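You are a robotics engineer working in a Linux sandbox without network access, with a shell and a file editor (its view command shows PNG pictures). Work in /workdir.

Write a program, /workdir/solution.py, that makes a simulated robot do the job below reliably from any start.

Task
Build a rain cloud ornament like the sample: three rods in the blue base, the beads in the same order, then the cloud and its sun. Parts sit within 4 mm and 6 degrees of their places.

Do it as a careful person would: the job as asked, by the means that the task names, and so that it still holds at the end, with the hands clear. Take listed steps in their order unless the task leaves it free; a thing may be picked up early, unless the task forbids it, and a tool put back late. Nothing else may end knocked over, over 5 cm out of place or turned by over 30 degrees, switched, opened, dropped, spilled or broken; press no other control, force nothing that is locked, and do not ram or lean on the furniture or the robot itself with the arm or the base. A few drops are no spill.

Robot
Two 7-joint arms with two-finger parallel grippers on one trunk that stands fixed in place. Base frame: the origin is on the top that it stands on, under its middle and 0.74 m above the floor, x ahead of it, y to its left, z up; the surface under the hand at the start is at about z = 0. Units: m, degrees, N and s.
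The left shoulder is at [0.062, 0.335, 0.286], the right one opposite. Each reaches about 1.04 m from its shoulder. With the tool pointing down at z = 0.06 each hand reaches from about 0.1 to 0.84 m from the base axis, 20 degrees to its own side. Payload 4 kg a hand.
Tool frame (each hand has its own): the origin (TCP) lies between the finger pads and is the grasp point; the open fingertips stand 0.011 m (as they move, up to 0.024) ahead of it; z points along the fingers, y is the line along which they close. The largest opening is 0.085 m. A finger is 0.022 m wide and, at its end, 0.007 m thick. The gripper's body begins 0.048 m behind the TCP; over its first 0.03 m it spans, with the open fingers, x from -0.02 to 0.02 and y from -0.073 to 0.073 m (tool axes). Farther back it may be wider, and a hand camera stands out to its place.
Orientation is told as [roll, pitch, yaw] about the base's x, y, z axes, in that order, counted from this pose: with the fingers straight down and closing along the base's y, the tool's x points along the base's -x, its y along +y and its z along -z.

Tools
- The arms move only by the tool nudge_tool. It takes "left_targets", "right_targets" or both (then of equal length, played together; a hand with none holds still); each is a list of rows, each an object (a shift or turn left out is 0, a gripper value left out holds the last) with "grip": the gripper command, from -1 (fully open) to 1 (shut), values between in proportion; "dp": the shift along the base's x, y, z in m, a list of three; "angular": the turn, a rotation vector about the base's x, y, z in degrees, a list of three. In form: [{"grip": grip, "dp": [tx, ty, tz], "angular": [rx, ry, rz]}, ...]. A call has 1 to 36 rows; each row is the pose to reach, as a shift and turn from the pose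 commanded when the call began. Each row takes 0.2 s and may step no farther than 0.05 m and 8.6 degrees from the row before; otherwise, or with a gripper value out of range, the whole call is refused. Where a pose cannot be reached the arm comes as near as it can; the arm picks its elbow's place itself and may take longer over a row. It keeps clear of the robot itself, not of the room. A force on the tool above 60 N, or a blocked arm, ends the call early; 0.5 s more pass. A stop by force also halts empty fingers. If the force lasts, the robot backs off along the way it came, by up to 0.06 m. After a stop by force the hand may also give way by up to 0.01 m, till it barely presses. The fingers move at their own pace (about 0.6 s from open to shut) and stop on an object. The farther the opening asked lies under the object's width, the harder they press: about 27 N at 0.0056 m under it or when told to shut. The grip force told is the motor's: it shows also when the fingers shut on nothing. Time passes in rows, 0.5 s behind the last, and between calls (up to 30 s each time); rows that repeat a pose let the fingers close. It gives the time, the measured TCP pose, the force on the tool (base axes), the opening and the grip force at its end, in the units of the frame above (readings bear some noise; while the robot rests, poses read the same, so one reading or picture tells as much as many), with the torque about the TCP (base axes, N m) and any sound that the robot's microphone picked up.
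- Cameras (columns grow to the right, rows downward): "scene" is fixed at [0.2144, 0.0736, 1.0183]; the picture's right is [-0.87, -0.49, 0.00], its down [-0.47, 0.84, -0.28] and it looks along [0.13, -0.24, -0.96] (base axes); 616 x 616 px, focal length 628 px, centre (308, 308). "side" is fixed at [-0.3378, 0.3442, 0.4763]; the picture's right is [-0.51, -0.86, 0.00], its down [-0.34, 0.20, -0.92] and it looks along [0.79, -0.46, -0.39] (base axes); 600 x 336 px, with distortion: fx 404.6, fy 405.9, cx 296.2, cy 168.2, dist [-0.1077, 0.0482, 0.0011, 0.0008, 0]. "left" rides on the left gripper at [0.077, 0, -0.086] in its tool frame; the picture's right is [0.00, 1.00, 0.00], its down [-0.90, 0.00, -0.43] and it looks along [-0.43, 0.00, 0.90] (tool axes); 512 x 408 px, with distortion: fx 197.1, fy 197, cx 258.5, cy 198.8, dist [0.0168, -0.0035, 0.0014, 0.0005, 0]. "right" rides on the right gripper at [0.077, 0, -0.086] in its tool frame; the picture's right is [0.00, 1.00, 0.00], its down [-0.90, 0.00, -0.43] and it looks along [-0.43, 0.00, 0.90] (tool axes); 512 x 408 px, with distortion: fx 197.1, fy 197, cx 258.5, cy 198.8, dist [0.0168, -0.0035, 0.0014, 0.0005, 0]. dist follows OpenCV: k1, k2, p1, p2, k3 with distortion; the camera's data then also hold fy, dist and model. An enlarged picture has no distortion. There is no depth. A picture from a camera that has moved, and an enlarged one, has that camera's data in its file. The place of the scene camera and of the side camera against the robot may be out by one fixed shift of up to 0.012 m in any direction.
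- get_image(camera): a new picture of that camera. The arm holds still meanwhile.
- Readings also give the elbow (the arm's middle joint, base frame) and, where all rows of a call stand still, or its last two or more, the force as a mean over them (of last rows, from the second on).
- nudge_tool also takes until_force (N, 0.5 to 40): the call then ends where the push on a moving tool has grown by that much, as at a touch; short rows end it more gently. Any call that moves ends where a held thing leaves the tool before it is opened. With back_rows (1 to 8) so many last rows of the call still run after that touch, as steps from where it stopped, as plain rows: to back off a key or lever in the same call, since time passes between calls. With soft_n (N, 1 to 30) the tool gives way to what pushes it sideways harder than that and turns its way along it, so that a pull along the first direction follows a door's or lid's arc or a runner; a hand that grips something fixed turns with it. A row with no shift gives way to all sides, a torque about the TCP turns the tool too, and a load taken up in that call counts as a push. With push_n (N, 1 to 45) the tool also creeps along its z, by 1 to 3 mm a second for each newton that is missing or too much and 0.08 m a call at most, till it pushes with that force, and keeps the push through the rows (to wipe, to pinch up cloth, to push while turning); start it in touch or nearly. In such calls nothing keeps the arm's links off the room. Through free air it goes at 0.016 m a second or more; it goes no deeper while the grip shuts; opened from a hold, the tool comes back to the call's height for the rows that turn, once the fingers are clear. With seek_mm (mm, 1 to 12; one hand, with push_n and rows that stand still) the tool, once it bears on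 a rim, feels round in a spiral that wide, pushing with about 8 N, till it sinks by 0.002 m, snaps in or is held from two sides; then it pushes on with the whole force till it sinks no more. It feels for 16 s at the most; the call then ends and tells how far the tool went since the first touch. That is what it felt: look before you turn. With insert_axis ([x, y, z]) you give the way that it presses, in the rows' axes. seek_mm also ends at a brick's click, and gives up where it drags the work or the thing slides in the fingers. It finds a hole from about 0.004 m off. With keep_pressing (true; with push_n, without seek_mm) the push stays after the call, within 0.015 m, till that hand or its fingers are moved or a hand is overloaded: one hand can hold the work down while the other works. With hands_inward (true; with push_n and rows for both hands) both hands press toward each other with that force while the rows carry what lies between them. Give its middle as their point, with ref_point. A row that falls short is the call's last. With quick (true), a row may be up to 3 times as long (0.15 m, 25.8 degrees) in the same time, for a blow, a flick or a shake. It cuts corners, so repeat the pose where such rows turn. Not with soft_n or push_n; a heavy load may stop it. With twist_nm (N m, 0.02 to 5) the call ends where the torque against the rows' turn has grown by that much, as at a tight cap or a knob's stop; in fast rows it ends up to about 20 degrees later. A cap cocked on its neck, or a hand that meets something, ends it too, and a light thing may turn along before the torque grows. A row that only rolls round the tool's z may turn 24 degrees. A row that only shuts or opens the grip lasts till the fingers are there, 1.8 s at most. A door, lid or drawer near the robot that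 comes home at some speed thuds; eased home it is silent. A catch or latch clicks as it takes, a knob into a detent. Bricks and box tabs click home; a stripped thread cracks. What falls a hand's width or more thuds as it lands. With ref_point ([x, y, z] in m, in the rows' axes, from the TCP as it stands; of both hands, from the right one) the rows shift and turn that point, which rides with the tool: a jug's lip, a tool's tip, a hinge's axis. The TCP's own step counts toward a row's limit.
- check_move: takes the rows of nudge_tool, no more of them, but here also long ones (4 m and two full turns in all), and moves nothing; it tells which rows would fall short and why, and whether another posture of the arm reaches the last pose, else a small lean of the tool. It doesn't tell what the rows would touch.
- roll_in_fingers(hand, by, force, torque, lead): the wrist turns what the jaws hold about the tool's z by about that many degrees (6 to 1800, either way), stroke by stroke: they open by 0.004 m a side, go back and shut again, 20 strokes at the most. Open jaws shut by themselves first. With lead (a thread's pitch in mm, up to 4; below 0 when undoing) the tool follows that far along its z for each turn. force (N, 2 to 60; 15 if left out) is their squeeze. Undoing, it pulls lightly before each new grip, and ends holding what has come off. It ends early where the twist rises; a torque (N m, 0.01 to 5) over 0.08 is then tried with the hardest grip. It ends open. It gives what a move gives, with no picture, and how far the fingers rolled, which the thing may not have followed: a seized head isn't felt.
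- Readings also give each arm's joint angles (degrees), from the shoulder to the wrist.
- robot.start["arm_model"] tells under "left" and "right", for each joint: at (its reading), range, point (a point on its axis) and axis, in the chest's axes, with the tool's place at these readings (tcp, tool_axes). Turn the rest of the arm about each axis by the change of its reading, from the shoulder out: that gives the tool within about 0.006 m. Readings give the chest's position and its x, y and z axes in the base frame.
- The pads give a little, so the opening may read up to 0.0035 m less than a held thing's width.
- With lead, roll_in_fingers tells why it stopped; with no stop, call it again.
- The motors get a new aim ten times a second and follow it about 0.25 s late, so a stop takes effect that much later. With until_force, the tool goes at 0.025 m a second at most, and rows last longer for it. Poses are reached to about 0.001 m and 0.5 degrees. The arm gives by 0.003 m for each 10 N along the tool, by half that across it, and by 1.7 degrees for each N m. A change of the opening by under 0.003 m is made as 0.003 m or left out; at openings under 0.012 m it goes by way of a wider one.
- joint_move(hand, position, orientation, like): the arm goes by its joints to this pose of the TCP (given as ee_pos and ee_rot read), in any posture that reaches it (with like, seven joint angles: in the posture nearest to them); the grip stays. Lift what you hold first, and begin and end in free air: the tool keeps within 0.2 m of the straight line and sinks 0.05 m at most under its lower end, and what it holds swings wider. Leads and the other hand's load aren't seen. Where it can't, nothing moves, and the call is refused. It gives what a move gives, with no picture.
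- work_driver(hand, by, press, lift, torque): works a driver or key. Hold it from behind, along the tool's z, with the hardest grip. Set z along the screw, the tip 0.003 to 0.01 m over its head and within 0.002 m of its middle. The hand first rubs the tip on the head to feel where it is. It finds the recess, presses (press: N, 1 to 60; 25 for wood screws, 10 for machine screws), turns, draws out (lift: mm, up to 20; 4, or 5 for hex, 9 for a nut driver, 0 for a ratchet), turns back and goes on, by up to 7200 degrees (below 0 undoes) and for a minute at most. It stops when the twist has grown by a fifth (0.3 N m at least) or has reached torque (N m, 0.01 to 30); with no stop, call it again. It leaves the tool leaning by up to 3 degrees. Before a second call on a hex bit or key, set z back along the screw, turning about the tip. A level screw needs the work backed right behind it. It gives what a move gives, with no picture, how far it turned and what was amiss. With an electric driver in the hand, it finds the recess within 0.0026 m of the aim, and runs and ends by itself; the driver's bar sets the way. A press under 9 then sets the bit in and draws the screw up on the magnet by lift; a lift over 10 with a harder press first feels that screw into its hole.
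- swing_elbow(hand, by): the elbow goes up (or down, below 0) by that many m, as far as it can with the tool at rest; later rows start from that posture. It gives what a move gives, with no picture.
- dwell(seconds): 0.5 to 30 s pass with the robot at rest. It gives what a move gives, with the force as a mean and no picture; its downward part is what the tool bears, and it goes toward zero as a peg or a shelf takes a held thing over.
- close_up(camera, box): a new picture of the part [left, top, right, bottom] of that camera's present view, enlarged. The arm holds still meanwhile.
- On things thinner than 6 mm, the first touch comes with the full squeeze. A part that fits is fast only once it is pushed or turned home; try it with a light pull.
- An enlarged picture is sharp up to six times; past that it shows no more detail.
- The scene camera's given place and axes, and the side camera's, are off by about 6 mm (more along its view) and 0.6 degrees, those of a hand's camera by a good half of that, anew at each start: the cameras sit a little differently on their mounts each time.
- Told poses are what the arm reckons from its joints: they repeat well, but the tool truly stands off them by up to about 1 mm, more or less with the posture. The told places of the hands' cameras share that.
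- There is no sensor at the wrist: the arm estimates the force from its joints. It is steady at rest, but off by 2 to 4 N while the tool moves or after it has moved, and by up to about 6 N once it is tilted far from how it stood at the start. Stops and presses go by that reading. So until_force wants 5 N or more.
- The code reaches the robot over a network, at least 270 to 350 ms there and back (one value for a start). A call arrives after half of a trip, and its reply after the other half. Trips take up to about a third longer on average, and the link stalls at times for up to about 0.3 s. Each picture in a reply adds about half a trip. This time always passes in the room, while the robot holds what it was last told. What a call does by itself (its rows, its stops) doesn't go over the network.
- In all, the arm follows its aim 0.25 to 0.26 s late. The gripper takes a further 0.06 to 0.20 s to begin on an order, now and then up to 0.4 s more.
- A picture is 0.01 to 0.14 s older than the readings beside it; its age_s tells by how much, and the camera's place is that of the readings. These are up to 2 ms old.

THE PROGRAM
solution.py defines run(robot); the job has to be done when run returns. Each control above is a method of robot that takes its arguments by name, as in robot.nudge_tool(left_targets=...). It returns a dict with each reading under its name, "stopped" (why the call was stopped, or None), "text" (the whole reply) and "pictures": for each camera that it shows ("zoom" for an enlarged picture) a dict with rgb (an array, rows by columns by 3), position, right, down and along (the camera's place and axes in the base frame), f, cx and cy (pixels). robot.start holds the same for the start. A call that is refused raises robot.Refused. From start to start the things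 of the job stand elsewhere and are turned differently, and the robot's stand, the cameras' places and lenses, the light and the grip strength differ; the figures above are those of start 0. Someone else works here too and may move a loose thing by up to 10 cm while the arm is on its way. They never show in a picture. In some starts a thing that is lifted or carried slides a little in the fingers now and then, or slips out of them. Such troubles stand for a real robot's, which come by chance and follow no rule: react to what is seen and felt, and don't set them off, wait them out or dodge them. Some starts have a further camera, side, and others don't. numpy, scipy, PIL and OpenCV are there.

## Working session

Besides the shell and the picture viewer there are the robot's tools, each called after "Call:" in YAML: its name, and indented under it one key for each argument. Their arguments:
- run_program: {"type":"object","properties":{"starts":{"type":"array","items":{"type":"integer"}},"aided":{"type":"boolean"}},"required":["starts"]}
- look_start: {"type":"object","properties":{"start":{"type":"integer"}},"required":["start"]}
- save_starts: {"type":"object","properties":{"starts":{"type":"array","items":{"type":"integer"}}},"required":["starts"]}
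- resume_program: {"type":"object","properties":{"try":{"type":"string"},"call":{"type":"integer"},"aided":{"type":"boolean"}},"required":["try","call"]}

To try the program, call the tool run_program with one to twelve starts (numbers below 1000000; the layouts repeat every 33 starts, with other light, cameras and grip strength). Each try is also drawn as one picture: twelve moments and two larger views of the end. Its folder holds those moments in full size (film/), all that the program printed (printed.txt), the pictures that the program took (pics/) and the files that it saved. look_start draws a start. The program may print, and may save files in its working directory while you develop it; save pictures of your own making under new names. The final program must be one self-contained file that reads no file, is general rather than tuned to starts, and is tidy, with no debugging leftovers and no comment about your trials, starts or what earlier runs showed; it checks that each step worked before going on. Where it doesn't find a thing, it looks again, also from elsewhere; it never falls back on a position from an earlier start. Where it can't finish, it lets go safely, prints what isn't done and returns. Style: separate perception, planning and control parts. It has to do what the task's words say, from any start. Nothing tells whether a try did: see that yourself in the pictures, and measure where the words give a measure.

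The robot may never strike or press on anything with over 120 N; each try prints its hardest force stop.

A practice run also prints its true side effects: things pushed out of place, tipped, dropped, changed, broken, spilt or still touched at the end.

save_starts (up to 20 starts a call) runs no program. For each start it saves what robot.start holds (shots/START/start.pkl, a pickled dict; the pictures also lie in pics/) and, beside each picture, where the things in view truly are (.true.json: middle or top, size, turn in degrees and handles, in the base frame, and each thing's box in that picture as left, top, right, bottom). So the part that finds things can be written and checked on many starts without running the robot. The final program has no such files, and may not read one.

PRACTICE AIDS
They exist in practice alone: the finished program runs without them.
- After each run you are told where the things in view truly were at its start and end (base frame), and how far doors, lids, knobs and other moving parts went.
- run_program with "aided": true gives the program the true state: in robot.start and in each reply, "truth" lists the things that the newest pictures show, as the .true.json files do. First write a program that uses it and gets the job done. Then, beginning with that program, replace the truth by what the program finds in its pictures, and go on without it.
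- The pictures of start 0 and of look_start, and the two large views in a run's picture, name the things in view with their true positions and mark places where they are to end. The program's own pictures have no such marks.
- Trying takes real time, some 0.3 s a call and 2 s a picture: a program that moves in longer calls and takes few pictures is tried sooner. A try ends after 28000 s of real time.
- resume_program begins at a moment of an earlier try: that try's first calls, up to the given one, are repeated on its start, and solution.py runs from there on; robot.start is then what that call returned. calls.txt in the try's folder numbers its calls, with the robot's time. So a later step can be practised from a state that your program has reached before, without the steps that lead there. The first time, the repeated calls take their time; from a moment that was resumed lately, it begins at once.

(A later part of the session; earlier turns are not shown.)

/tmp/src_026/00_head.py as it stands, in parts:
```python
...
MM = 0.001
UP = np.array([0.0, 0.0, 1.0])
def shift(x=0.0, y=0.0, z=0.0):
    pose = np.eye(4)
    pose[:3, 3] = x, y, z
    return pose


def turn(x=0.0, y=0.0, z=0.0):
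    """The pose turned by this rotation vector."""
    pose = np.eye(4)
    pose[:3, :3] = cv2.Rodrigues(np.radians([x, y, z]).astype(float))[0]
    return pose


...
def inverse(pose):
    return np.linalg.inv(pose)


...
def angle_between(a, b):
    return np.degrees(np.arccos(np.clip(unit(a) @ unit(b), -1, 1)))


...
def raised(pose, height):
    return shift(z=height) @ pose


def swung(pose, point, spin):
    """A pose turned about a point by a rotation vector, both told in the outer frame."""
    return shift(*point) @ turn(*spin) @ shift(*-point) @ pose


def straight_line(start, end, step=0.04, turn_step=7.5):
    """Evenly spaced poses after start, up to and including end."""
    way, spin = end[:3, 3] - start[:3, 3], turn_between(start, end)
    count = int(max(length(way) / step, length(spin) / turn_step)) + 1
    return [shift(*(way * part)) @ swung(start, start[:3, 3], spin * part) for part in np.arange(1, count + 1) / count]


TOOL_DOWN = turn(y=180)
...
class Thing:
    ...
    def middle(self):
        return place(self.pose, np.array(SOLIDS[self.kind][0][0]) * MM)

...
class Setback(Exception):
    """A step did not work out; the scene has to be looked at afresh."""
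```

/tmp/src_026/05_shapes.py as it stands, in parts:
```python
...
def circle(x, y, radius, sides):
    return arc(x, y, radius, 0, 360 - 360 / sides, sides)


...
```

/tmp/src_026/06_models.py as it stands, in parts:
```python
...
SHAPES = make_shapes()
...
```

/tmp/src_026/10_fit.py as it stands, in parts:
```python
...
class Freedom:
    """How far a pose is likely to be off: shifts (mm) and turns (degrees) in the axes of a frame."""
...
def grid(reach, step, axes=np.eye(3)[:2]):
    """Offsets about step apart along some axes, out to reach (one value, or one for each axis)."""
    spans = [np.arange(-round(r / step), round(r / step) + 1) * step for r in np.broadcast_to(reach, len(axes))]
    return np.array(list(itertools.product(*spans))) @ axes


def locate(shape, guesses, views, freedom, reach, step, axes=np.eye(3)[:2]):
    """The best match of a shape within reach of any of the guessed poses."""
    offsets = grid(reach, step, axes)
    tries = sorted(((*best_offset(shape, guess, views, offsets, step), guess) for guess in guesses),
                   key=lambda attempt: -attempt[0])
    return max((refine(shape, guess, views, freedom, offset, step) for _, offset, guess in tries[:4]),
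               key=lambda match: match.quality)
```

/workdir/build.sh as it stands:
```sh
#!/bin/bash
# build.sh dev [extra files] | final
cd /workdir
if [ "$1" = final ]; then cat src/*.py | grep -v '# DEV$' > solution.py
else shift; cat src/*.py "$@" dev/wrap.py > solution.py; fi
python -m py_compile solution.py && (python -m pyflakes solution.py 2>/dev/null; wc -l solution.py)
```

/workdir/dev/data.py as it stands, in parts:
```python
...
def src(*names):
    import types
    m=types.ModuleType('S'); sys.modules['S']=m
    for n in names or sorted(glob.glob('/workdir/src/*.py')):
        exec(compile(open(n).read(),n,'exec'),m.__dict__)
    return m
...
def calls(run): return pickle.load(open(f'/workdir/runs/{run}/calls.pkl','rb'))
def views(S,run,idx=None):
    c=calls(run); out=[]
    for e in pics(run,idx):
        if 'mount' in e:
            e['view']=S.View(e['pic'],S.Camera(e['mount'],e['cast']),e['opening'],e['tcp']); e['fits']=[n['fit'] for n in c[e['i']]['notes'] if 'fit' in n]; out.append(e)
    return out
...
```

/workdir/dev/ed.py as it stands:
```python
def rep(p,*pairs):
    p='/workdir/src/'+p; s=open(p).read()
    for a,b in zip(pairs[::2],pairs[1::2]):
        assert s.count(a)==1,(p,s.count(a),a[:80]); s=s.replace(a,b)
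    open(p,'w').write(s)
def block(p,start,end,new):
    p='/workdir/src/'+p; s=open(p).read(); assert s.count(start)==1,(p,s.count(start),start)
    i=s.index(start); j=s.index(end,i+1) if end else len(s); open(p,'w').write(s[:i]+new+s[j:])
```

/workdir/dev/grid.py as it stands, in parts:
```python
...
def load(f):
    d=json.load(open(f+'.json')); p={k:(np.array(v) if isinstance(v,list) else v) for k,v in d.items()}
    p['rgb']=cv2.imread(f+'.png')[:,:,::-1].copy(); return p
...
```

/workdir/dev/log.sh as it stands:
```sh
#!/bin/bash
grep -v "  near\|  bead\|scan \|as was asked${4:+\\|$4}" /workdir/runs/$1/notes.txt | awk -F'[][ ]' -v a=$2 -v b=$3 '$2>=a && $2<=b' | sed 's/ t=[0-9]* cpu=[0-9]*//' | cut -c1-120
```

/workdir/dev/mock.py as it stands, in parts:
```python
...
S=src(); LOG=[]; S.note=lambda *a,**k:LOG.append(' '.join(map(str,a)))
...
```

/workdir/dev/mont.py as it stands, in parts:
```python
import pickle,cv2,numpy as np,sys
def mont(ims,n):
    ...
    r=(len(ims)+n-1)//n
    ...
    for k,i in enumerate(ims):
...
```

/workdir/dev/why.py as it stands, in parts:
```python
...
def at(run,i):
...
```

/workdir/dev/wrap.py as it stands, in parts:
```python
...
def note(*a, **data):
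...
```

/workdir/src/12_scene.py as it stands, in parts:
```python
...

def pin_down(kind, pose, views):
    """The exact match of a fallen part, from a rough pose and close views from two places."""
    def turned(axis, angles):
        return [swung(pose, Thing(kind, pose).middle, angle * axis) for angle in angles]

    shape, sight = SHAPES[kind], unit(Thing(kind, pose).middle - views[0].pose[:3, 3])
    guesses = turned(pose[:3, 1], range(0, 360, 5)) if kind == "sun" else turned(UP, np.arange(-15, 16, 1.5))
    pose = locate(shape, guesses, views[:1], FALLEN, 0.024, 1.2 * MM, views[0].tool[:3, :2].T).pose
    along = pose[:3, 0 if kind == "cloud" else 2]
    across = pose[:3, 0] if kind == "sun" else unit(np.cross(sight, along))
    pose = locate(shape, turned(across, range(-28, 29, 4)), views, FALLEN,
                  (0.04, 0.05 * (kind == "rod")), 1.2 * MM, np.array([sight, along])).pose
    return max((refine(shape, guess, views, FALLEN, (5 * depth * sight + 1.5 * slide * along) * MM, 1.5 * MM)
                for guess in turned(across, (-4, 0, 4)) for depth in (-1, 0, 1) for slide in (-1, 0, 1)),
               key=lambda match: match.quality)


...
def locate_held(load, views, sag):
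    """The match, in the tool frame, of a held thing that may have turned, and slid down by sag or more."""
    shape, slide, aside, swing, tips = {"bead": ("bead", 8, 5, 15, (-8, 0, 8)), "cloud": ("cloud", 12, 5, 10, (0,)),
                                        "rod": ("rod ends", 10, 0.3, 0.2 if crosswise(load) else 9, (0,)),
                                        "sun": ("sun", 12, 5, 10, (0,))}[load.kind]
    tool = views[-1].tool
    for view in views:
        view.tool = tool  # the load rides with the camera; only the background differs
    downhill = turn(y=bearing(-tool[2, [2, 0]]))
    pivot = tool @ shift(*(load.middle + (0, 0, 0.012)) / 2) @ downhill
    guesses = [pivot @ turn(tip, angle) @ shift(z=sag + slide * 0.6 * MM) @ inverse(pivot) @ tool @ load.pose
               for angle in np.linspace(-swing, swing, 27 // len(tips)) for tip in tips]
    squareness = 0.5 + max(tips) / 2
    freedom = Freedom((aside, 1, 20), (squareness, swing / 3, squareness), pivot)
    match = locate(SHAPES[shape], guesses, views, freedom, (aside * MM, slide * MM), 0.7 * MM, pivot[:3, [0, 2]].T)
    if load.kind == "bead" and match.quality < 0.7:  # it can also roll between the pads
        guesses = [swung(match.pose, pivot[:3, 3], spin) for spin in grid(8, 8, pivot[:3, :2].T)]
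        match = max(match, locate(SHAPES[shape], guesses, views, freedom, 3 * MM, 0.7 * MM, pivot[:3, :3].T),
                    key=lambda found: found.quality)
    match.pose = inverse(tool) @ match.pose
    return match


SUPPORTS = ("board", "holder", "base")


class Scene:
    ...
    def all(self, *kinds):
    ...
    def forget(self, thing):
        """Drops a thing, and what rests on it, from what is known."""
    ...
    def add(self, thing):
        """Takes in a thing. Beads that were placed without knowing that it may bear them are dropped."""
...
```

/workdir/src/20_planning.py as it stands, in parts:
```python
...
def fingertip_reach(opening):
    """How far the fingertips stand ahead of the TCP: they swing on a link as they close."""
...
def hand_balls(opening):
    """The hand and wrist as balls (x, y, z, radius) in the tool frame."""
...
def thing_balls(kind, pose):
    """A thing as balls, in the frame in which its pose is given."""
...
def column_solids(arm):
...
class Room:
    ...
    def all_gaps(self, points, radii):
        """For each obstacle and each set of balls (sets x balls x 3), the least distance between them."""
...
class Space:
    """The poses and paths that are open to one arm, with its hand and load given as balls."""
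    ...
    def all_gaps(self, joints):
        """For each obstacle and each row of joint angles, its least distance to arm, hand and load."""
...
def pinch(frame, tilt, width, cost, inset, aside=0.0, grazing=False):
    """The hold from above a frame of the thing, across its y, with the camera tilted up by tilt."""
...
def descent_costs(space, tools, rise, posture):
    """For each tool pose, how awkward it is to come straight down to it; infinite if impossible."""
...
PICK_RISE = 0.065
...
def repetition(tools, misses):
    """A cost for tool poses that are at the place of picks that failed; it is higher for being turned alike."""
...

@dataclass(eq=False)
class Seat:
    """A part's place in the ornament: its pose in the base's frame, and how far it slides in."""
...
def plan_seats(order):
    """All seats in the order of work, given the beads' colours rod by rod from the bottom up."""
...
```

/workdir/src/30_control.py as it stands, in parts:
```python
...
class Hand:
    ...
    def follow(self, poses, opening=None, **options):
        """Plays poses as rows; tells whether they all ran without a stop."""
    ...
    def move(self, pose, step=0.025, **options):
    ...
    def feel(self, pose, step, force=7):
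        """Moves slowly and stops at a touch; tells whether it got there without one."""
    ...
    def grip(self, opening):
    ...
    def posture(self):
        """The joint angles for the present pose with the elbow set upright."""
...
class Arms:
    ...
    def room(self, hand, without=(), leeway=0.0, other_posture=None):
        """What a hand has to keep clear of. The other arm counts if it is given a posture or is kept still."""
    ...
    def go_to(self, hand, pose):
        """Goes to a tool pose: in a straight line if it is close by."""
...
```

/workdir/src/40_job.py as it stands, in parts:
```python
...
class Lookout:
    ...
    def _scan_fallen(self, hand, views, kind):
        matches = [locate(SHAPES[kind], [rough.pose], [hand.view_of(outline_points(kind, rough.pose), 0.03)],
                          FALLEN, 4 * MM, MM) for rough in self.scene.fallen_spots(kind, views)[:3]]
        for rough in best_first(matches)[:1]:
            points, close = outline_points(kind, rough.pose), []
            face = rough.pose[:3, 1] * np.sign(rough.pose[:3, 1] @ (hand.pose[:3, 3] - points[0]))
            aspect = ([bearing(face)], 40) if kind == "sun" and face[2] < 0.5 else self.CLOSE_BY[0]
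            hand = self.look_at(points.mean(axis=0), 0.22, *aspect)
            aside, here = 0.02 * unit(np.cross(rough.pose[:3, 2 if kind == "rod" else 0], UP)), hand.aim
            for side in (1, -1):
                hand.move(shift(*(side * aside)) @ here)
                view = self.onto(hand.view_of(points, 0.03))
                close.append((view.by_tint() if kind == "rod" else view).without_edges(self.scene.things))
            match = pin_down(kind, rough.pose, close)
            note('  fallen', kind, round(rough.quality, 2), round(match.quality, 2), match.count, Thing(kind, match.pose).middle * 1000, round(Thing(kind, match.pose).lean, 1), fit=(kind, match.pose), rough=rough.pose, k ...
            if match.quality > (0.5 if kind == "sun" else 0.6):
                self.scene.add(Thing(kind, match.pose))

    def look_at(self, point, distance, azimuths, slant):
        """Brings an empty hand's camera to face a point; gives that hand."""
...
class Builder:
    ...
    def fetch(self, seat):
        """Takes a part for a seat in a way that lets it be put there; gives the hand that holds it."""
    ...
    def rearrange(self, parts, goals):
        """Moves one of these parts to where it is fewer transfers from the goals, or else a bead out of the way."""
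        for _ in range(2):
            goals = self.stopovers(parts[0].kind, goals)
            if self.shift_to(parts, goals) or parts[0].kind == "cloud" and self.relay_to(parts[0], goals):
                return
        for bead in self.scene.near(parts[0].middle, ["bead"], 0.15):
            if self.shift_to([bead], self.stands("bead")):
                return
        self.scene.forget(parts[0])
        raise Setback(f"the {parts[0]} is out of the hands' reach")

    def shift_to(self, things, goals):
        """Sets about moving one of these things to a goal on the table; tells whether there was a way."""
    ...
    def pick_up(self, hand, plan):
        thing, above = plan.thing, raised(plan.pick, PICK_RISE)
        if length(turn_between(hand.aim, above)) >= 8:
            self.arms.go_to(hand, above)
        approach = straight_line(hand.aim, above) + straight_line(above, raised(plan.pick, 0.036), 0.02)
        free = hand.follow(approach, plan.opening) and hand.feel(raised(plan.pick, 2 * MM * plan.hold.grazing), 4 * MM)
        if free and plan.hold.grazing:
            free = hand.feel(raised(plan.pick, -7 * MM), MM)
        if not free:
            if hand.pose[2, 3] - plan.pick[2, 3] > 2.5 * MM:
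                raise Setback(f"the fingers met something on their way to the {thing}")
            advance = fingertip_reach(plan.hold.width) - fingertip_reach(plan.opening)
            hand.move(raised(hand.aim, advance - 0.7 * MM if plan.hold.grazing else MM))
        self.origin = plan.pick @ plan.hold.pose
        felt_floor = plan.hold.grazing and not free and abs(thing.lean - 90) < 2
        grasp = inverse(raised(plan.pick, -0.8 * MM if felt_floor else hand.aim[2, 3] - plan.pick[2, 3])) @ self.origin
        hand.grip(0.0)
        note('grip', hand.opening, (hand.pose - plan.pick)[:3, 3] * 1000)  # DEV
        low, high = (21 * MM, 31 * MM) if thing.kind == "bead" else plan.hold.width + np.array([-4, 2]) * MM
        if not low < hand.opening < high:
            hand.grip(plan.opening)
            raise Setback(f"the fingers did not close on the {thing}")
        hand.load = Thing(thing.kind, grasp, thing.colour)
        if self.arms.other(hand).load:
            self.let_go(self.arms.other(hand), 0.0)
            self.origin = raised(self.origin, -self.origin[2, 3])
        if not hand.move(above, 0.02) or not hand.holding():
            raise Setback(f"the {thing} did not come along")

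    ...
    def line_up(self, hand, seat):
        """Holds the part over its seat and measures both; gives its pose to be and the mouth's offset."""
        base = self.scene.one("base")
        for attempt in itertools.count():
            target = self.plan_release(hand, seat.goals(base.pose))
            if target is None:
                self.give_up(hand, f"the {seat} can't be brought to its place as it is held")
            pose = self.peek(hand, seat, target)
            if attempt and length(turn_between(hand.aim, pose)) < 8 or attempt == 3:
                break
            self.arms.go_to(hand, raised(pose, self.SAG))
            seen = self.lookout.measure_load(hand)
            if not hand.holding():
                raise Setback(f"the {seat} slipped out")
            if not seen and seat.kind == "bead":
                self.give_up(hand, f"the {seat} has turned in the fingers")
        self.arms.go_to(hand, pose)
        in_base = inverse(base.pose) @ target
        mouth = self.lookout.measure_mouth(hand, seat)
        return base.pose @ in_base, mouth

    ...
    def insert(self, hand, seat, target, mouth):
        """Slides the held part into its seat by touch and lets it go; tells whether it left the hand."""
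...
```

View /workdir/view/a.png

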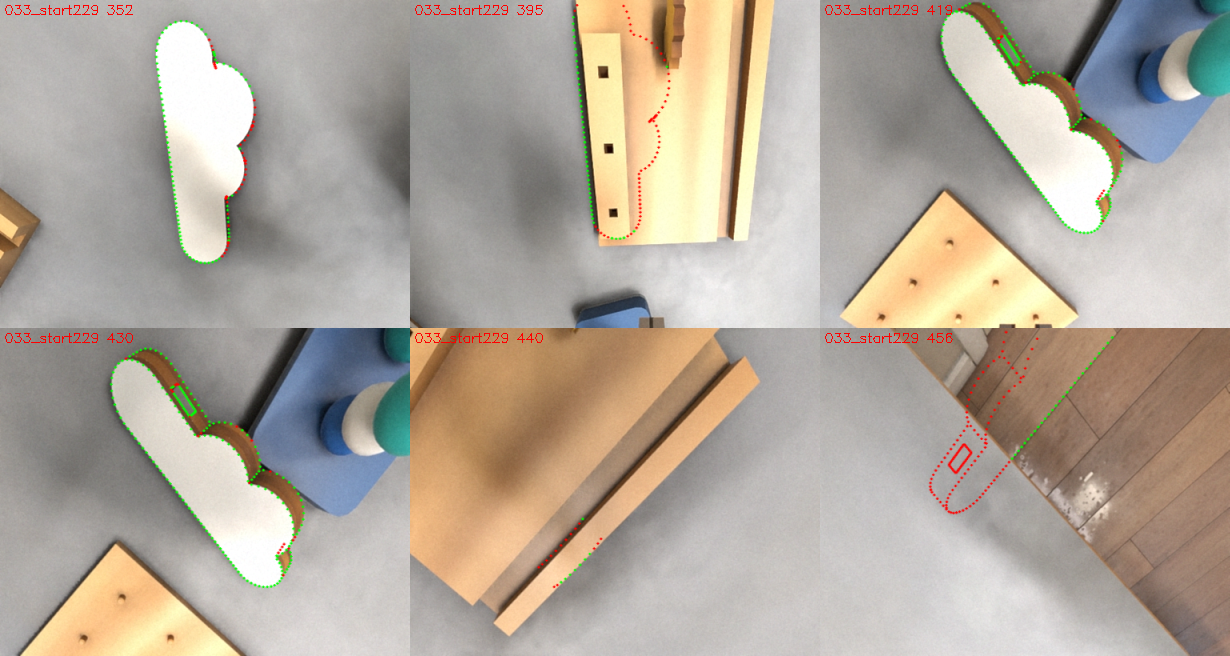

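```bash
cd /workdir && cp -r src /tmp/src_033 && cat > /tmp/e1.py <<'E'
import sys; sys.path.insert(0,'dev')
from ed import *
rep('12_scene.py',
'''def pin_down(kind, pose, views):
    """The exact match of a fallen part, from a rough pose and close views from two places."""
    def turned(axis, angles):
        return [swung(pose, Thing(kind, pose).middle, angle * axis) for angle in angles]

''','''def pin_down(kind, pose, views, roll=0):
    """The exact match of a fallen part, from a rough pose, rolled about its x, and close views from two places."""
    def turned(axis, angles):
        return [swung(pose, Thing(kind, pose).middle, angle * axis) for angle in angles]

    pose = turned(pose[:3, 0], [roll])[0]
''',
'''                    key=lambda found: found.quality)
    match.pose = inverse(tool) @ match.pose
''','''                    key=lambda found: found.quality)
    if load.kind == "cloud" and match.quality < 0.6:  # its weight can swing it far about the pads
        pads = tool @ shift(z=0.012)
        guesses = [swung(tool @ load.pose, pads[:3, 3], spin) for spin in grid(60, 2, pads[None, :3, 1])]
        far = locate(SHAPES[shape], guesses, views, Freedom((10, 1, 10), (3, 3, 3), pads), 0.012, MM, pads[:3, ::2].T)
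        match = far if far.quality > match.quality + 0.1 else match
    match.pose = inverse(tool) @ match.pose
''')
rep('40_job.py',
'''            match = pin_down(kind, rough.pose, close)
''','''            match = pin_down(kind, rough.pose, close)
            if kind == "cloud" and match.quality < 0.7:  # it may lean on something
                match = max(match, *(pin_down(kind, rough.pose, close, roll) for roll in (-50, -25, 25, 50)),
                            key=lambda found: found.quality)
            part = Thing(kind, match.pose)
''',
'''            if match.quality > (0.5 if kind == "sun" else 0.6):
                self.scene.add(Thing(kind, match.pose))
''','''            if match.quality > (0.5 if kind == "sun" else 0.6) and part.middle[2] > -0.01:
                self.scene.add(part)
''',
'''            if not seen and seat.kind == "bead":
''','''            if not seen and seat.kind in ("bead", "cloud"):
''',
'''        self.scene.forget(parts[0])
        raise Setback(f"the {parts[0]} is out of the hands' reach")
''','''        self.drag(parts[0])
        self.scene.forget(parts[0])
        raise Setback(f"the {parts[0]} lay where no hand can take it")

    def drag(self, part):
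        """Draws a part into the open with the shut fingertips pressed on it, if there is a way."""
        for hands in (self.hands, None):
            pass
''')
E
grep -n "def circle" -A4 src/*.py; cat dev/resume.py; cat dev/monte.py
```

```text
src/05_shapes.py:82:def circle(x, y, radius, sides):
src/05_shapes.py-83-    return arc(x, y, radius, 0, 360 - 360 / sides, sides)
src/05_shapes.py-84-
src/05_shapes.py-85-
src/05_shapes.py-86-def rectangle(left, right, near, far):
import sys,base64,os; sys.path.insert(0,'/workdir/dev')
from data import *
run,i=sys.argv[1],int(sys.argv[2]); c=calls(run); N=[n for x in c[:i+1] for n in x['notes']]
st=dict(things=[n for n in N if 'scene' in n][-1]['scene'],open=[n for n in N if 'open' in n][-1]['open'],cams={n['hand']:(n['mount'],n['cast']) for n in N if 'mount' in n})
open('/workdir/dev/job_resume.py','w').write(f'''

import base64 as _b, pickle as _p
_st = _p.loads(_b.b64decode({base64.b64encode(pickle.dumps(st))!r}))
def _build(self):
    self.scene.things = [Thing(*t) for t in _st['things']]; self.scene.open_points = _st['open']
    for h in self.hands: h.camera.mount, h.camera.cast = _st['cams'][h.name]
    order = [['blue','white','teal'],['teal','blue','white'],['white','teal','blue']]
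    self.front, self.oriented_base, self.lookout.surveyed, self.lookout.bead_colours = -1, self.scene.one('base'), True, Counter(sum(order, []))
    seats = plan_seats(order); todo = []
    for s in seats:
        t = next((t for t in self.scene.fitted() if t.kind == s.kind and np.allclose(t.seat, s.pose)), None)
        if t: t.seat = s.pose
        else: todo.append(s)
    spot = min(self.hands, key=lambda hand: hand.pose[2, 3]).pose[:3, 3] * (1, 1, 0)
    self.recover(); self.lookout.search([todo[0].kind], spot)
    for s in todo[:{int(os.environ.get('SEATS',99))}]:
        trouble = self.fill(s)
        if trouble: return [f"{{s}} ({{trouble}})"]
    return []
Builder.build = _build
''')
os.system('/workdir/build.sh dev dev/job_resume.py')
import sys; sys.path.insert(0,'/workdir/dev')
from mock import *
runs=sorted(os.path.basename(d) for d in glob.glob('/workdir/runs/02[345]*'))
tight=[r for r in runs if int(r.split('start')[1])%33 in (3,6,11,14,15,17,18,29,32)]
def case(seed):
    R=np.random.default_rng(seed); run=R.choice(tight if seed%3 else runs); b=builder(*logged(run)); moved=[]
    cols=sum((S.column_solids(h.arm)[:1] for h in b.hands),[])
    for t in R.choice(b.scene.all('bead','cloud'),3,replace=False):
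        for _ in range(50):
            d=R.uniform(.04,.1); a=R.uniform(0,6.3); p=t.pose[:3,3]*[1,1,0]+d*np.array([np.cos(a),np.sin(a),0])
            pose=S.shift(*p)@S.turn(z=R.uniform(0,360))@S.RESTS[t.kind][int(t.kind=='bead' and R.random()<.4)]
            B=S.thing_balls(t.kind,pose); rm=b.scene.room([t],cols)
            if rm.gaps(B[None,:,:3],B[:,3])[0]>.012 and b.scene.on_table(p,-.04): t.pose=pose; moved.append((t.kind,(p[:2]*1000).round().tolist(),round(t.lean))); break
    return run,b,moved
if __name__=='__main__':
  for seed in range(int(sys.argv[1]),int(sys.argv[2])):
    LOG.clear(); t0=time.time(); run,b,moved=case(seed); left=b.build()
    print(seed,run,round(time.time()-t0),left[:1],'picks',sum(l.startswith('grip') for l in LOG),sorted({l[:60] for l in LOG if l.startswith(('SETBACK','NO WAY'))})[:3],moved if left else '',flush=True)
```

```bash
cd /workdir && python - <<'E'
s=open('/tmp/e1.py').read()
s=s.replace('''        for hands in (self.hands, None):
            pass
''','''        ways = ways_out(self.scene.room([part], sum((column_solids(hand.arm) for hand in self.hands), [])), part)
        options = [(*plan_stroke(hand.arm, self.arms.room(hand, [part]), part, ways, hand.posture(), hand.misses), hand)
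                   for hand in self.hands]
        cost, touch, way, hand = min(options, key=lambda option: option[0])
        note('DRAG', part, hand.name, round(cost, 1), way, touch is not None and round(angle_between(touch[:3, 2], -UP)))  # DEV
        if np.isfinite(cost):
            hand.misses.append(touch)
            hand.grip(0.0)
            self.arms.go_to(hand, raised(touch, PICK_RISE))
            if hand.move(raised(touch, 0.036)) and not hand.feel(raised(touch, -0.01), 2 * MM, force=5):
                note('touched', (hand.pose - touch)[:3, 3] * 1000)  # DEV
                hand.move(shift(*way) @ hand.aim, 5 * MM, push_n=8)
                note('dragged', (hand.pose - touch)[:3, 3] * 1000)  # DEV
            hand.move(raised(hand.aim, PICK_RISE))
''')
s+='''
rep('20_planning.py','''+"'''"+'''@dataclass(eq=False)
class Seat:'''+"''','''"+'''def ways_out(room, thing):
    """The unbarred level shifts that give a thing more room around and above it, each with a cost."""
    balls, found = thing_balls(thing.kind, thing.pose), []
    above = thing.middle + np.outer((0.01, 0.05, 0.1), UP)[:, None]
    for way in np.c_[circle(0, 0, 0.06, 16), np.zeros(16)]:
        gaps = room.all_gaps(balls[:, :3] + np.linspace(0, way, 13)[:, None], balls[:, 3])
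        gain = np.mean(room.gaps(above + way, 0.0) - room.gaps(above, 0.0))
        if gain > 5 * MM and (gaps > np.minimum(gaps[:, :1], 4 * MM) - 2 * MM).all():
            found.append((6 - gain / 0.01, way))
    return found


def plan_stroke(arm, room, thing, ways, posture, misses):
    """The cost, first tool pose and shift of the best stroke of the shut fingertips on top of a thing."""
    top = shift(*thing.middle) @ shift(z=thing_balls(thing.kind, thing.pose)[0, 3])
    forms = [(0, aside) for aside in (0, 9, -9)] + [(tilt, -11 * np.sign(tilt)) for tilt in (15, -15, 30, -30, 45)]
    touches = [pinch(top @ turn(z=yaw), tilt, 0.0, abs(tilt) / 20 + abs(aside) / 20, 0.0, aside * MM)
               for yaw in range(0, 360, 15) for tilt, aside in forms]
    tools, space = inverse([touch.pose for touch in touches]), Space(arm, hand_balls(0.0), room)
    first = descent_costs(space, tools, PICK_RISE, posture) + repetition(tools, misses) + [t.cost for t in touches]
    best = np.inf, None, None
    for cost, way in ways:
        later = [descent_costs(space, shift(*(way * part)) @ tools, PICK_RISE, posture) for part in (0.3, 0.6, 1)]
        costs = cost + first + np.max(later, axis=0)
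        best = min(best, (costs.min(), tools[costs.argmin()], way), key=lambda option: option[0])
    return best


@dataclass(eq=False)
class Seat:'''+"''')\n"
exec(s)
E
cat > /tmp/t4.py <<'E'
import sys; sys.path.insert(0,'dev')
from why import *
b=at('033_start226',403)
c=calls('033_start226'); f=[n['fit'] for n in c[403]['notes'] if 'fit' in n][0]
t=S.Thing(*f); b.scene.add(t); t0=time.time(); b.drag(t); print(LOG[-3:],time.time()-t0)
b=at('033_start229',377); run='033_start229'; c=calls(run); n=[n for n in c[419]['notes'] if 'rough' in n][0]
vs=[e['view'] for e in views(S,run,[417,419])]
m=max((S.pin_down('cloud',n['rough'],vs,r) for r in (-50,-25,25,50)),key=lambda m:m.quality)
t=S.Thing('cloud',m.pose); b.scene.add(t); print(m.quality,t.middle,t.lean)
seat=S.plan_seats([['a']*3]*3)[-2]; t0=time.time()
try: b.fetch(seat)
except S.Setback as e: print(e)
print(LOG[-3:],time.time()-t0)
E
python /tmp/t4.py
```

```text
['DRAG sun left 9.3 [-0.06  0.    0.  ] 0'] 1.085571527481079
0.8654827649710125 [ 0.31 -0.05  0.02] 47.54173480389783
the cloud lay where no hand can take it
['DRAG sun left 9.3 [-0.06  0.    0.  ] 0', 'DRAG cloud left 4.0 [0.02 0.06 0.  ] 0'] 103.48958468437195
```

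```bash
cd /workdir && python dev/resume.py 033_start226 403
```

```text
2407 solution.py
```

Call:
resume_program:
  try: "033_start226"
  call: 403

```text
start 226: the program ran to its end; ended at 879 s after 80 calls; force stops 1, the hardest at 60 N; side effects: none; picture: runs/034_start226/film.png
truly, at the start (base frame, m): ornament base middle [0.295, -0.19, 0.015], turned -90.0 degrees; raindrop bead middle [0.265, -0.024, 0.014], turned -7.0 degrees; raindrop bead middle [0.399, -0.182, 0.014], turned -134.0 degrees; raindrop bead middle [0.208, 0.174, 0.014], turned 26.0 degrees; raindrop bead middle [0.221, -0.136, 0.014], turned -47.0 degrees; raindrop bead middle [0.23, -0.197, 0.014], turned 84.0 degrees; raindrop bead middle [0.385, -0.027, 0.014], turned -161.0 degrees; raindrop bead middle [0.399, 0.133, 0.014], turned 121.0 degrees; raindrop bead middle [0.27, -0.083, 0.014], turned -123.0 degrees; raindrop bead middle [0.067, 0.108, 0.011], turned 87.0 degrees; brass rod middle [0.322, -0.44, 0.076], turned -118.0 degrees; brass rod middle [0.301, -0.48, 0.076], turned -118.0 degrees; brass rod middle [0.279, -0.52, 0.076], turned -118.0 degrees; plywood cloud middle [0.138, -0.15, 0.029], turned -85.0 degrees; plywood sun middle [0.23, -0.516, 0.039], turned -118.0 degrees; sample ornament middle [0.528, -0.298, 0.121], turned -112.0 degrees
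truly, at the end (base frame, m): ornament base middle [0.295, -0.19, 0.015], turned -90.0 degrees; raindrop bead middle [0.295, -0.19, 0.071], turned -20.0 degrees; raindrop bead middle [0.295, -0.148, 0.071], turned -150.0 degrees; raindrop bead middle [0.295, -0.19, 0.044], turned 25.0 degrees; raindrop bead middle [0.295, -0.233, 0.071], turned 6.0 degrees; raindrop bead middle [0.295, -0.148, 0.044], turned 158.0 degrees; raindrop bead middle [0.296, -0.19, 0.098], turned -172.0 degrees; raindrop bead middle [0.295, -0.232, 0.044], turned 92.0 degrees; raindrop bead middle [0.295, -0.148, 0.098], turned -112.0 degrees; raindrop bead middle [0.296, -0.233, 0.098], turned -40.0 degrees; brass rod middle [0.295, -0.19, 0.072], turned -90.0 degrees; brass rod middle [0.295, -0.148, 0.072], turned 0.0 degrees; brass rod middle [0.296, -0.233, 0.072], turned -58.0 degrees; plywood cloud middle [0.296, -0.192, 0.151], turned -90.0 degrees; plywood sun middle [0.296, -0.233, 0.172], turned 90.0 degrees; sample ornament middle [0.528, -0.298, 0.121], turned -112.0 degrees
The ornament is built.
```

```bash
cd /workdir; dev/log.sh 034_start226 0 100; grep -n -i "force\|stop" runs/034_start226/calls.txt | tail -12 | cut -c1-220
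```

```text
[12]   fallen sun 0.74 0.77 412 [ 263.8 -289.7    4.5] 90.1
[12] DRAG sun right 9.8 [ 0. -0.  0.] 30
[19] touched [ 0.1 -0.2 -0.3]
[20] stopped nudge_tool stopped in row 11 (right hand): the force on the tool passed its limit at 60 N (the readings are
[20] dragged [ 20.4 -21.8  -0.5]
[21] SETBACK the sun lay where no hand can take it
[26]   in holder sun 0.2 134
[34]   fallen sun 0.78 0.64 428 [ 286.2 -305.2    5.9] 87.4
[34] PLAN sun left 11.1 slant 15 open 0.047 [ 286.2 -305.2    3. ]
[40] measure sun 0.71 308 [-1.  -0.2  0.1] z 3.1 lean 90
[45] grip 0.0368 [ 0.2 -0.4 -0.6]
[47] REFUSED joint_move it found no way there; nothing moved
[56] measure sun 0.75 196 [-2.3 -2.6  0.2] z 0.7 lean 0
[56] PLAN sun left 1.6 slant 0 open 0.022 [373.7   5.5  39.7]
[62] measure sun 0.92 112 [-0.   0.1  0. ] z 0.7 lean 0
[65] grip 0.006 [ 0.1 -0.1  0.4]
[69] held sun 0.66 115 [-0.2 -0.   0.4] [ 0.2 -0.1 -0.3] w 0.006
[71] measure base 0.73 116 [ 0.3 -0.5  1. ] z 1.0 lean 0
[72] mouth cloud 0.85 89 [0.7 0.6 0.1] [-0.3  0.2 -0.2]
[75] insert sun lift 0 depth 15.9 short -1.9 False
[78] seated? sun 0.77 108 [ 0.7 -0.3 -0.1] [-0.3  0.3 -0.3]
```

```bash
cd /workdir && python - <<'E'
import sys; sys.path.insert(0,'dev')
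from data import *
from scipy.spatial.transform import Rotation
S=src()
c=calls('034_start226')
for i in (18,19,20,21):
    r=c[i]['reply']; print(i,{k:v for k,v in c[i].items() if k not in('reply','notes')}.keys()); print(r['text'][:1200])
    R=Rotation.from_euler('xyz',r['right_ee_rot'],degrees=True).as_matrix()@S.TOOL_DOWN[:3,:3]; print(R)
E
```

```text
18 dict_keys(['name', 'args'])
clock: 737.9
left_ee_pos: [0.2911, 0.1967, 0.4769]
left_ee_rot: [0.0, -0.1, 150.1]
left_wrist_force: [0.2, 2.4, 2.0]
left_moment: [-0.42, -0.03, -0.12]
left_grip_width: 0.0228
left_gripper_force: 0.1
left_joint angles: [30.7, -5.0, 0.8, 80.0, 0.1, 105.1, 0.0]
left_elbow: [0.0311, 0.353, 0.7049]
right_ee_pos: [0.2654, -0.2914, 0.0679]
right_ee_rot: [-0.2, -30.0, 134.9]
right_wrist_force: [-0.8, 3.2, -1.2]
right_moment: [-0.37, -0.13, 0.3]
right_grip_width: 0.0
right_gripper_force: 30.0
right_joint angles: [-13.5, 33.4, -0.5, 129.9, -21.9, 44.8, -12.7]
right_elbow: [0.2841, -0.389, 0.6371]
right joints allow a turn about the tool's z of: [230.0, -310.0]
chest position: [0.0001, 0.0001, 0.2858]
chest axes: [[1.0, 0.0, 0.0], [0.0, 1.0, 0.0], [0.0, 0.0, 1.0]]
[[ 0.61 -0.71 -0.35]
 [-0.61 -0.7   0.36]
 [-0.5  -0.   -0.87]]
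19 dict_keys(['name', 'args'])
clock: 742.7
left_ee_pos: [0.2911, 0.1967, 0.4769]
left_ee_rot: [0.0, -0.1, 150.1]
left_wrist_force: [0.2, 2.2, 2.0]
left_moment: [-0.42, -0.01, -0.12]
left_grip_width: 0.0228
left_gripper_force: 0.1
left_joint angles: [30.7, -4.9, 0.8, 79.9, 0.1, 105.1, 0.0]
left_elbow: [0.0319, 0.3531, 0.705]
right_ee_pos: [0.2657, -0.2918, 0.0322]
right_ee_rot: [-0.1, -29.9, 134.9]
right_wrist_force: [0.1, 2.7, -1.8]
right_moment: [-0.34, 0.04, 0.41]
right_grip_width: 0.0
right_gripper_force: 26.7
right_joint angles: [-14.4, 39.7, -1.7, 130.5, -23.9, 38.2, -9.8]
right_elbow: [0.3189, -0.402, 0.6101]
right joints allow a turn about the tool's z of: [230.0, -300.0]
chest position: [0.0001, 0.0001, 0.2858]
chest axes: [[1.0, 0.0, 0.0], [0.0, 1.0, 0.0], [0.0, 0.0, 1.0]]
stopped in row 20 (right hand): the force on the tool changed by as much as was asked; the commanded pose now lies on the row's line, as far along as the tool got
[[ 0.61 -0.71 -0.35]
 [-0.61 -0.71  0.35]
 [-0.5  -0.   -0.87]]
20 dict_keys(['name', 'args'])
clock: 745.7
left_ee_pos: [0.2911, 0.1967, 0.4769]
left_ee_rot: [0.0, -0.1, 150.1]
left_wrist_force: [0.0, 2.3, 1.9]
left_moment: [-0.43, -0.03, -0.13]
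left_grip_width: 0.0228
left_gripper_force: 0.1
left_joint angles: [30.7, -4.9, 0.8, 79.9, 0.1, 105.1, 0.0]
left_elbow: [0.0319, 0.3531, 0.705]
right_ee_pos: [0.286, -0.3134, 0.032]
right_ee_rot: [-0.1, -31.4, 135.1]
right_wrist_force: [1.8, 2.5, -1.2]
right_moment: [-0.22, 0.25, 0.47]
right_grip_width: 0.0
right_gripper_force: 27.1
right_joint angles: [-16.2, 41.4, 0.1, 124.8, -21.3, 44.0, -9.3]
right_elbow: [0.3261, -0.4131, 0.601]
right joints allow a turn about the tool's z of: [230.0, -300.0]
chest position: [0.0001, 0.0001, 0.2858]
chest axes: [[1.0, 0.0, 0.0], [0.0, 1.0, 0.0], [0.0, 0.0, 1.0]]
stops so far: 1, the hardest at 60 N
stopped in row 11 (right hand): the force on the tool passed its limit at 60 N (the readings are from after the stop); the commanded pose is now the measured one
[[ 0.6  -0.71 -0.37]
 [-0.6  -0.71  0.37]
 [-0.52 -0.   -0.85]]
21 dict_keys(['name', 'args'])
clock: 747.1
left_ee_pos: [0.2912, 0.1966, 0.4768]
left_ee_rot: [0.0, -0.1, 150.1]
left_wrist_force: [-0.1, 2.3, 1.9]
left_moment: [-0.42, -0.06, -0.12]
left_grip_width: 0.0228
left_gripper_force: 0.2
left_joint angles: [30.7, -4.9, 0.8, 79.9, 0.1, 105.1, 0.0]
left_elbow: [0.0319, 0.3531, 0.705]
right_ee_pos: [0.2854, -0.3132, 0.0971]
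right_ee_rot: [-0.1, -31.2, 135.1]
right_wrist_force: [-0.7, 2.0, -2.8]
right_moment: [-0.13, -0.12, 0.09]
right_grip_width: 0.0
right_gripper_force: 29.5
right_joint angles: [-14.9, 31.1, 1.7, 123.6, -18.7, 54.9, -13.5]
right_elbow: [0.2691, -0.391, 0.646]
right joints allow a turn about the tool's z of: [230.0, -300.0]
chest position: [0.0001, 0.0001, 0.2858]
chest axes: [[1.0, 0.0, 0.0], [0.0, 1.0, 0.0], [0.0, 0.0, 1.0]]
stops so far: 1, the hardest at 60 N
[[ 0.61 -0.71 -0.37]
 [-0.6  -0.71  0.37]
 [-0.52 -0.   -0.86]]
```

```bash
cd /workdir && python - <<'E'
import sys; sys.path.insert(0,'dev')
from ed import *
block('40_job.py','''        if np.isfinite(cost):
            hand.misses.append(touch)''','''    def shift_to(''','''        if not np.isfinite(cost):
            return
        hand.misses.append(touch)
        hand.grip(0.0)
        self.arms.go_to(hand, raised(touch, PICK_RISE))
        free = hand.move(raised(touch, 0.036))
        for _ in range(3):
            if free and not hand.feel(raised(hand.aim, -0.06), 2 * MM, force=5):
                note('touched', (hand.pose - touch)[:3, 3] * 1000)  # DEV
                pressed = raised(hand.aim, -2 * MM)
                free = hand.follow([pressed, *straight_line(pressed, shift(*way / 3) @ pressed, 4 * MM)], until_force=25)
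        hand.move(raised(hand.aim, PICK_RISE))

''')
E
awk 'length>120 && !/# DEV$/' src/*.py; python dev/resume.py 033_start226 403
```

```text
                free = hand.follow([pressed, *straight_line(pressed, shift(*way / 3) @ pressed, 4 * MM)], until_force=25)
2410 solution.py
```

Call:
resume_program:
  try: "033_start226"
  call: 403

```text
start 226: the program ran to its end; ended at 942 s after 111 calls; force stops 0; side effects: none; picture: runs/035_start226/film.png
truly, at the start (base frame, m): ornament base middle [0.295, -0.19, 0.015], turned -90.0 degrees; raindrop bead middle [0.265, -0.024, 0.014], turned -7.0 degrees; raindrop bead middle [0.399, -0.182, 0.014], turned -134.0 degrees; raindrop bead middle [0.208, 0.174, 0.014], turned 26.0 degrees; raindrop bead middle [0.221, -0.136, 0.014], turned -47.0 degrees; raindrop bead middle [0.23, -0.197, 0.014], turned 84.0 degrees; raindrop bead middle [0.385, -0.027, 0.014], turned -161.0 degrees; raindrop bead middle [0.399, 0.133, 0.014], turned 121.0 degrees; raindrop bead middle [0.27, -0.083, 0.014], turned -123.0 degrees; raindrop bead middle [0.067, 0.108, 0.011], turned 87.0 degrees; brass rod middle [0.322, -0.44, 0.076], turned -118.0 degrees; brass rod middle [0.301, -0.48, 0.076], turned -118.0 degrees; brass rod middle [0.279, -0.52, 0.076], turned -118.0 degrees; plywood cloud middle [0.138, -0.15, 0.029], turned -85.0 degrees; plywood sun middle [0.23, -0.516, 0.039], turned -118.0 degrees; sample ornament middle [0.528, -0.298, 0.121], turned -112.0 degrees
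truly, at the end (base frame, m): ornament base middle [0.295, -0.19, 0.015], turned -90.0 degrees; raindrop bead middle [0.295, -0.19, 0.071], turned -20.0 degrees; raindrop bead middle [0.295, -0.148, 0.071], turned -150.0 degrees; raindrop bead middle [0.295, -0.19, 0.044], turned 25.0 degrees; raindrop bead middle [0.295, -0.233, 0.071], turned 6.0 degrees; raindrop bead middle [0.295, -0.148, 0.044], turned 158.0 degrees; raindrop bead middle [0.296, -0.19, 0.098], turned -172.0 degrees; raindrop bead middle [0.295, -0.232, 0.044], turned 92.0 degrees; raindrop bead middle [0.295, -0.148, 0.098], turned -112.0 degrees; raindrop bead middle [0.296, -0.233, 0.098], turned -40.0 degrees; brass rod middle [0.295, -0.19, 0.072], turned -90.0 degrees; brass rod middle [0.295, -0.148, 0.072], turned 0.0 degrees; brass rod middle [0.296, -0.233, 0.072], turned -58.0 degrees; plywood cloud middle [0.296, -0.192, 0.151], turned -90.0 degrees; plywood sun middle [0.296, -0.233, 0.172], turned 90.0 degrees; sample ornament middle [0.528, -0.298, 0.121], turned -112.0 degrees
The ornament is built.
```

```bash
cd /workdir; dev/log.sh 035_start226 0 120; python - <<'E'
import sys; sys.path.insert(0,'dev')
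from data import *
c=calls('035_start226')
for i in range(17,64):
    r=c[i]['reply']
    if c[i]['name']=='nudge_tool': print(i,c[i]['args'].get('until_force'),r['right_ee_pos'],r['right_wrist_force'],r['left_ee_pos'],r['left_wrist_force'],(r['stopped'] or '')[:40])
E
```

```text
[12]   fallen sun 0.72 0.76 452 [ 263.9 -289.8    3.2] 91.5
[12] DRAG sun right 9.7 [ 0. -0.  0.] 30
[19] touched [-0.3 -0.2 -0.4]
[21] touched [ 13.7 -13.5  -0.2]
[23] touched [ 27.3 -27.6  -0.3]
[25] SETBACK the sun lay where no hand can take it
[30]   in holder sun 0.22 134
[38]   fallen sun 0.74 0.57 416 [ 297.5 -324.3    5.1] 89.4
[38] PLAN sun left 8.7 slant 15 open 0.054 [ 297.5 -324.3    3. ]
[44] measure sun 0.72 299 [-0.5 -0.7  0.5] z 3.5 lean 90
[48] grip 0.0368 [-0.6 -0.7 -0.6]
[49] SETBACK the sun did not come along
[57] measure sun 0.73 310 [ 0.7  0.1 -0.3] z 2.7 lean 90
[57] SETBACK the sun can't be brought to its place as it is held
[61] measure base 0.93 132 [-1.7  0.  -0.4] z -0.1 lean 0
[61] seated? sun 0.17 214 [-0.2 -0.3 -0.5] [ 0.1  0.1 -0.3]
[62] seated? sun 0.13 215 [-0.8 -0.3 -0.4] [ 0.   0.4 -0.6]
[65] measure base 0.71 114 [1.5 0.5 0.3] z 0.2 lean 0
[65] seated? sun 0.07 214 [-0.7  2.3  0.4] [ 0.3 -0.2 -0. ]
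[66] seated? sun 0.06 215 [-0.7  2.1  0.4] [-0.5  0.   0.4]
[66] PLAN sun right 13.9 slant 20 open 0.054 [ 297.6 -324.7    3. ]
[71] measure sun 0.76 307 [1.7 0.4 0.4] z 3.4 lean 90
[76] grip 0.0368 [ 0.2 -0.  -0.6]
[85] measure sun 0.73 306 [ 0.1 -0.8  0.3] z 3.3 lean 90
[85] PLAN sun right 9.6 slant 30 open 0.054 [375.8   7.2   3. ]
[90] measure sun 0.72 224 [ 0.1 -0.1  0.4] z 3.4 lean 90
[95] grip 0.0368 [-0.2  0.4 -0.6]
[100] held sun 0.58 205 [ 0.3  0.1 -0.6] [-0.  -0.6  0.2] w 0.0368
[102] measure base 0.86 32 [ 0.7 -0.2 -0.1] z 0.0 lean 0
[103] mouth cloud 0.87 112 [ 1.1  0.2 -0.3] [-0.2  0.1  0.2]
[106] insert sun lift 0 depth 14.7 short -0.7 False
[109] seated? sun 0.72 198 [ 0.9 -0.6 -0.3] [-0.1  0.4 -0.5]
18 None [0.266, -0.2917, 0.0679] [-1.3, 2.3, -3.1] [0.2914, 0.1963, 0.4763] [1.4, 2.5, -1.3] 
19 5 [0.2655, -0.2918, 0.0321] [0.7, 1.1, -0.4] [0.2914, 0.1963, 0.4763] [1.4, 2.4, -1.3] stopped in row 20 (right hand): the forc
20 25 [0.2783, -0.3045, 0.032] [-1.0, 4.4, 2.6] [0.2914, 0.1963, 0.4763] [1.4, 2.5, -1.2] 
21 5 [0.2795, -0.3051, 0.0323] [-0.1, 4.3, -2.0] [0.2914, 0.1963, 0.4763] [1.6, 2.5, -1.3] stopped in row 3 (right hand): the force
22 25 [0.2929, -0.319, 0.0321] [-3.8, 3.1, 4.5] [0.2914, 0.1963, 0.4763] [1.5, 2.5, -1.2] 
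23 5 [0.2931, -0.3192, 0.0322] [-1.5, 1.7, -1.5] [0.2914, 0.1963, 0.4763] [1.5, 2.5, -1.3] stopped in row 3 (right hand): the force
24 25 [0.3072, -0.3333, 0.0321] [-0.8, 4.2, 3.0] [0.2914, 0.1963, 0.4763] [1.5, 2.6, -1.3] 
25 None [0.3083, -0.334, 0.0956] [0.6, 3.0, -1.5] [0.2915, 0.1963, 0.4763] [1.5, 2.5, -1.2] 
26 None [0.3077, -0.3341, 0.22] [1.0, 1.3, -3.4] [0.2915, 0.1963, 0.4763] [1.5, 2.4, -1.1] 
35 None [0.2089, -0.5874, 0.663] [2.7, 3.2, 1.4] [0.2095, -0.3128, 0.1364] [-0.8, 2.3, 0.6] 
37 None [0.2088, -0.5874, 0.663] [2.7, 3.3, 1.4] [0.249, -0.3106, 0.1368] [-0.4, 2.5, 2.2] 
39 None [0.2088, -0.5874, 0.663] [2.7, 3.1, 1.5] [0.2488, -0.3106, 0.1378] [0.5, 2.7, 1.3] 
45 None [0.2088, -0.5874, 0.663] [2.7, 3.1, 1.4] [0.2948, -0.3251, 0.0616] [-0.8, 3.2, 2.1] 
46 7 [0.2088, -0.5874, 0.663] [2.7, 3.2, 1.3] [0.295, -0.3254, 0.027] [-0.4, 2.2, 3.0] 
47 7 [0.2088, -0.5874, 0.6631] [2.6, 3.2, 1.5] [0.2951, -0.3257, 0.0226] [-0.6, 0.5, 8.3] 
48 None [0.2088, -0.5874, 0.6631] [2.6, 3.2, 1.5] [0.2947, -0.3263, 0.0252] [-1.7, 4.2, 9.7] 
49 None [0.2088, -0.5874, 0.663] [2.7, 3.1, 1.5] [0.2952, -0.3249, 0.0848] [0.0, 2.6, -1.4] 
50 None [0.2088, -0.5874, 0.663] [2.8, 3.1, 1.5] [0.2955, -0.3242, 0.2] [0.8, 1.4, 0.2] 
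53 None [0.2088, -0.5874, 0.663] [2.8, 3.1, 1.5] [0.2956, -0.3252, 0.0545] [-0.2, 2.7, 2.1] 
54 7 [0.2088, -0.5874, 0.663] [2.8, 3.2, 1.5] [0.2957, -0.3257, 0.0254] [-1.8, 2.5, 4.2] stopped in row 13 (left hand): the force
55 None [0.2088, -0.5874, 0.663] [2.7, 3.2, 1.4] [0.2957, -0.3258, 0.0253] [-1.6, 2.1, 3.5] 
56 None [0.2088, -0.5875, 0.663] [2.7, 3.1, 1.5] [0.2952, -0.3251, 0.0898] [-0.3, 1.7, 0.7] 
58 None [0.2088, -0.5874, 0.663] [2.7, 3.1, 1.5] [0.2951, -0.3256, 0.2021] [-0.2, -0.2, 0.2] 
```

```bash
cd /workdir; python - <<'E'
import sys; sys.path.insert(0,'dev')
from data import *
c=calls('035_start226')
for i in range(45,51):
    r=c[i]['reply']; a=c[i]['args']; rows=a.get('left_targets')
    print(i,c[i]['name'],len(rows) if rows else None,np.array(rows[-1]['dp'])*1000 if rows else None,r['left_ee_pos'],r['left_wrist_force'],r['left_grip_width'],'|',r['text'].split('chest axes')[1].split('\n',1)[1:] )
E
```

```text
45 nudge_tool 3 [ -0.73  -0.44 -29.19] [0.2948, -0.3251, 0.0616] [-0.8, 3.2, 2.1] 0.0536 | []
46 nudge_tool 9 [  0.   0. -34.] [0.295, -0.3254, 0.027] [-0.4, 2.2, 3.0] 0.0536 | []
47 nudge_tool 9 [ 0.  0. -9.] [0.2951, -0.3257, 0.0226] [-0.6, 0.5, 8.3] 0.054 | []
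48 nudge_tool 1 [0. 0. 0.] [0.2947, -0.3263, 0.0252] [-1.7, 4.2, 9.7] 0.0368 | []
49 nudge_tool 4 [ 0.57  0.66 65.61] [0.2952, -0.3249, 0.0848] [0.0, 2.6, -1.4] 0.0368 | []
50 nudge_tool 6 [  0.     0.   115.89] [0.2955, -0.3242, 0.2] [0.8, 1.4, 0.2] 0.0368 | []
```

```bash
cd /workdir && python - <<'E'
import sys; sys.path.insert(0,'dev')
from ed import *
rep('40_job.py',
'''        if free and plan.hold.grazing:
            free = hand.feel(raised(plan.pick, -7 * MM), MM)
''','''        advance = fingertip_reach(plan.hold.width) - fingertip_reach(plan.opening)
        if free and plan.hold.grazing:
            free = hand.feel(raised(plan.pick, -8 * MM - advance), MM)
''',
'''            advance = fingertip_reach(plan.hold.width) - fingertip_reach(plan.opening)
            hand.move(raised(hand.aim, advance''','''            hand.move(raised(hand.aim, advance''',
'''                free = hand.follow([pressed, *straight_line(pressed, shift(*way / 3) @ pressed, 4 * MM)], until_force=25)
''','''                stroke = straight_line(pressed, shift(*way / 3) @ pressed, 4 * MM)
                free = hand.follow([pressed, *stroke], until_force=25)
''')
E
awk 'length>120 && !/# DEV$/' src/*.py; python dev/resume.py 033_start229 377
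```

```text
2411 solution.py
```

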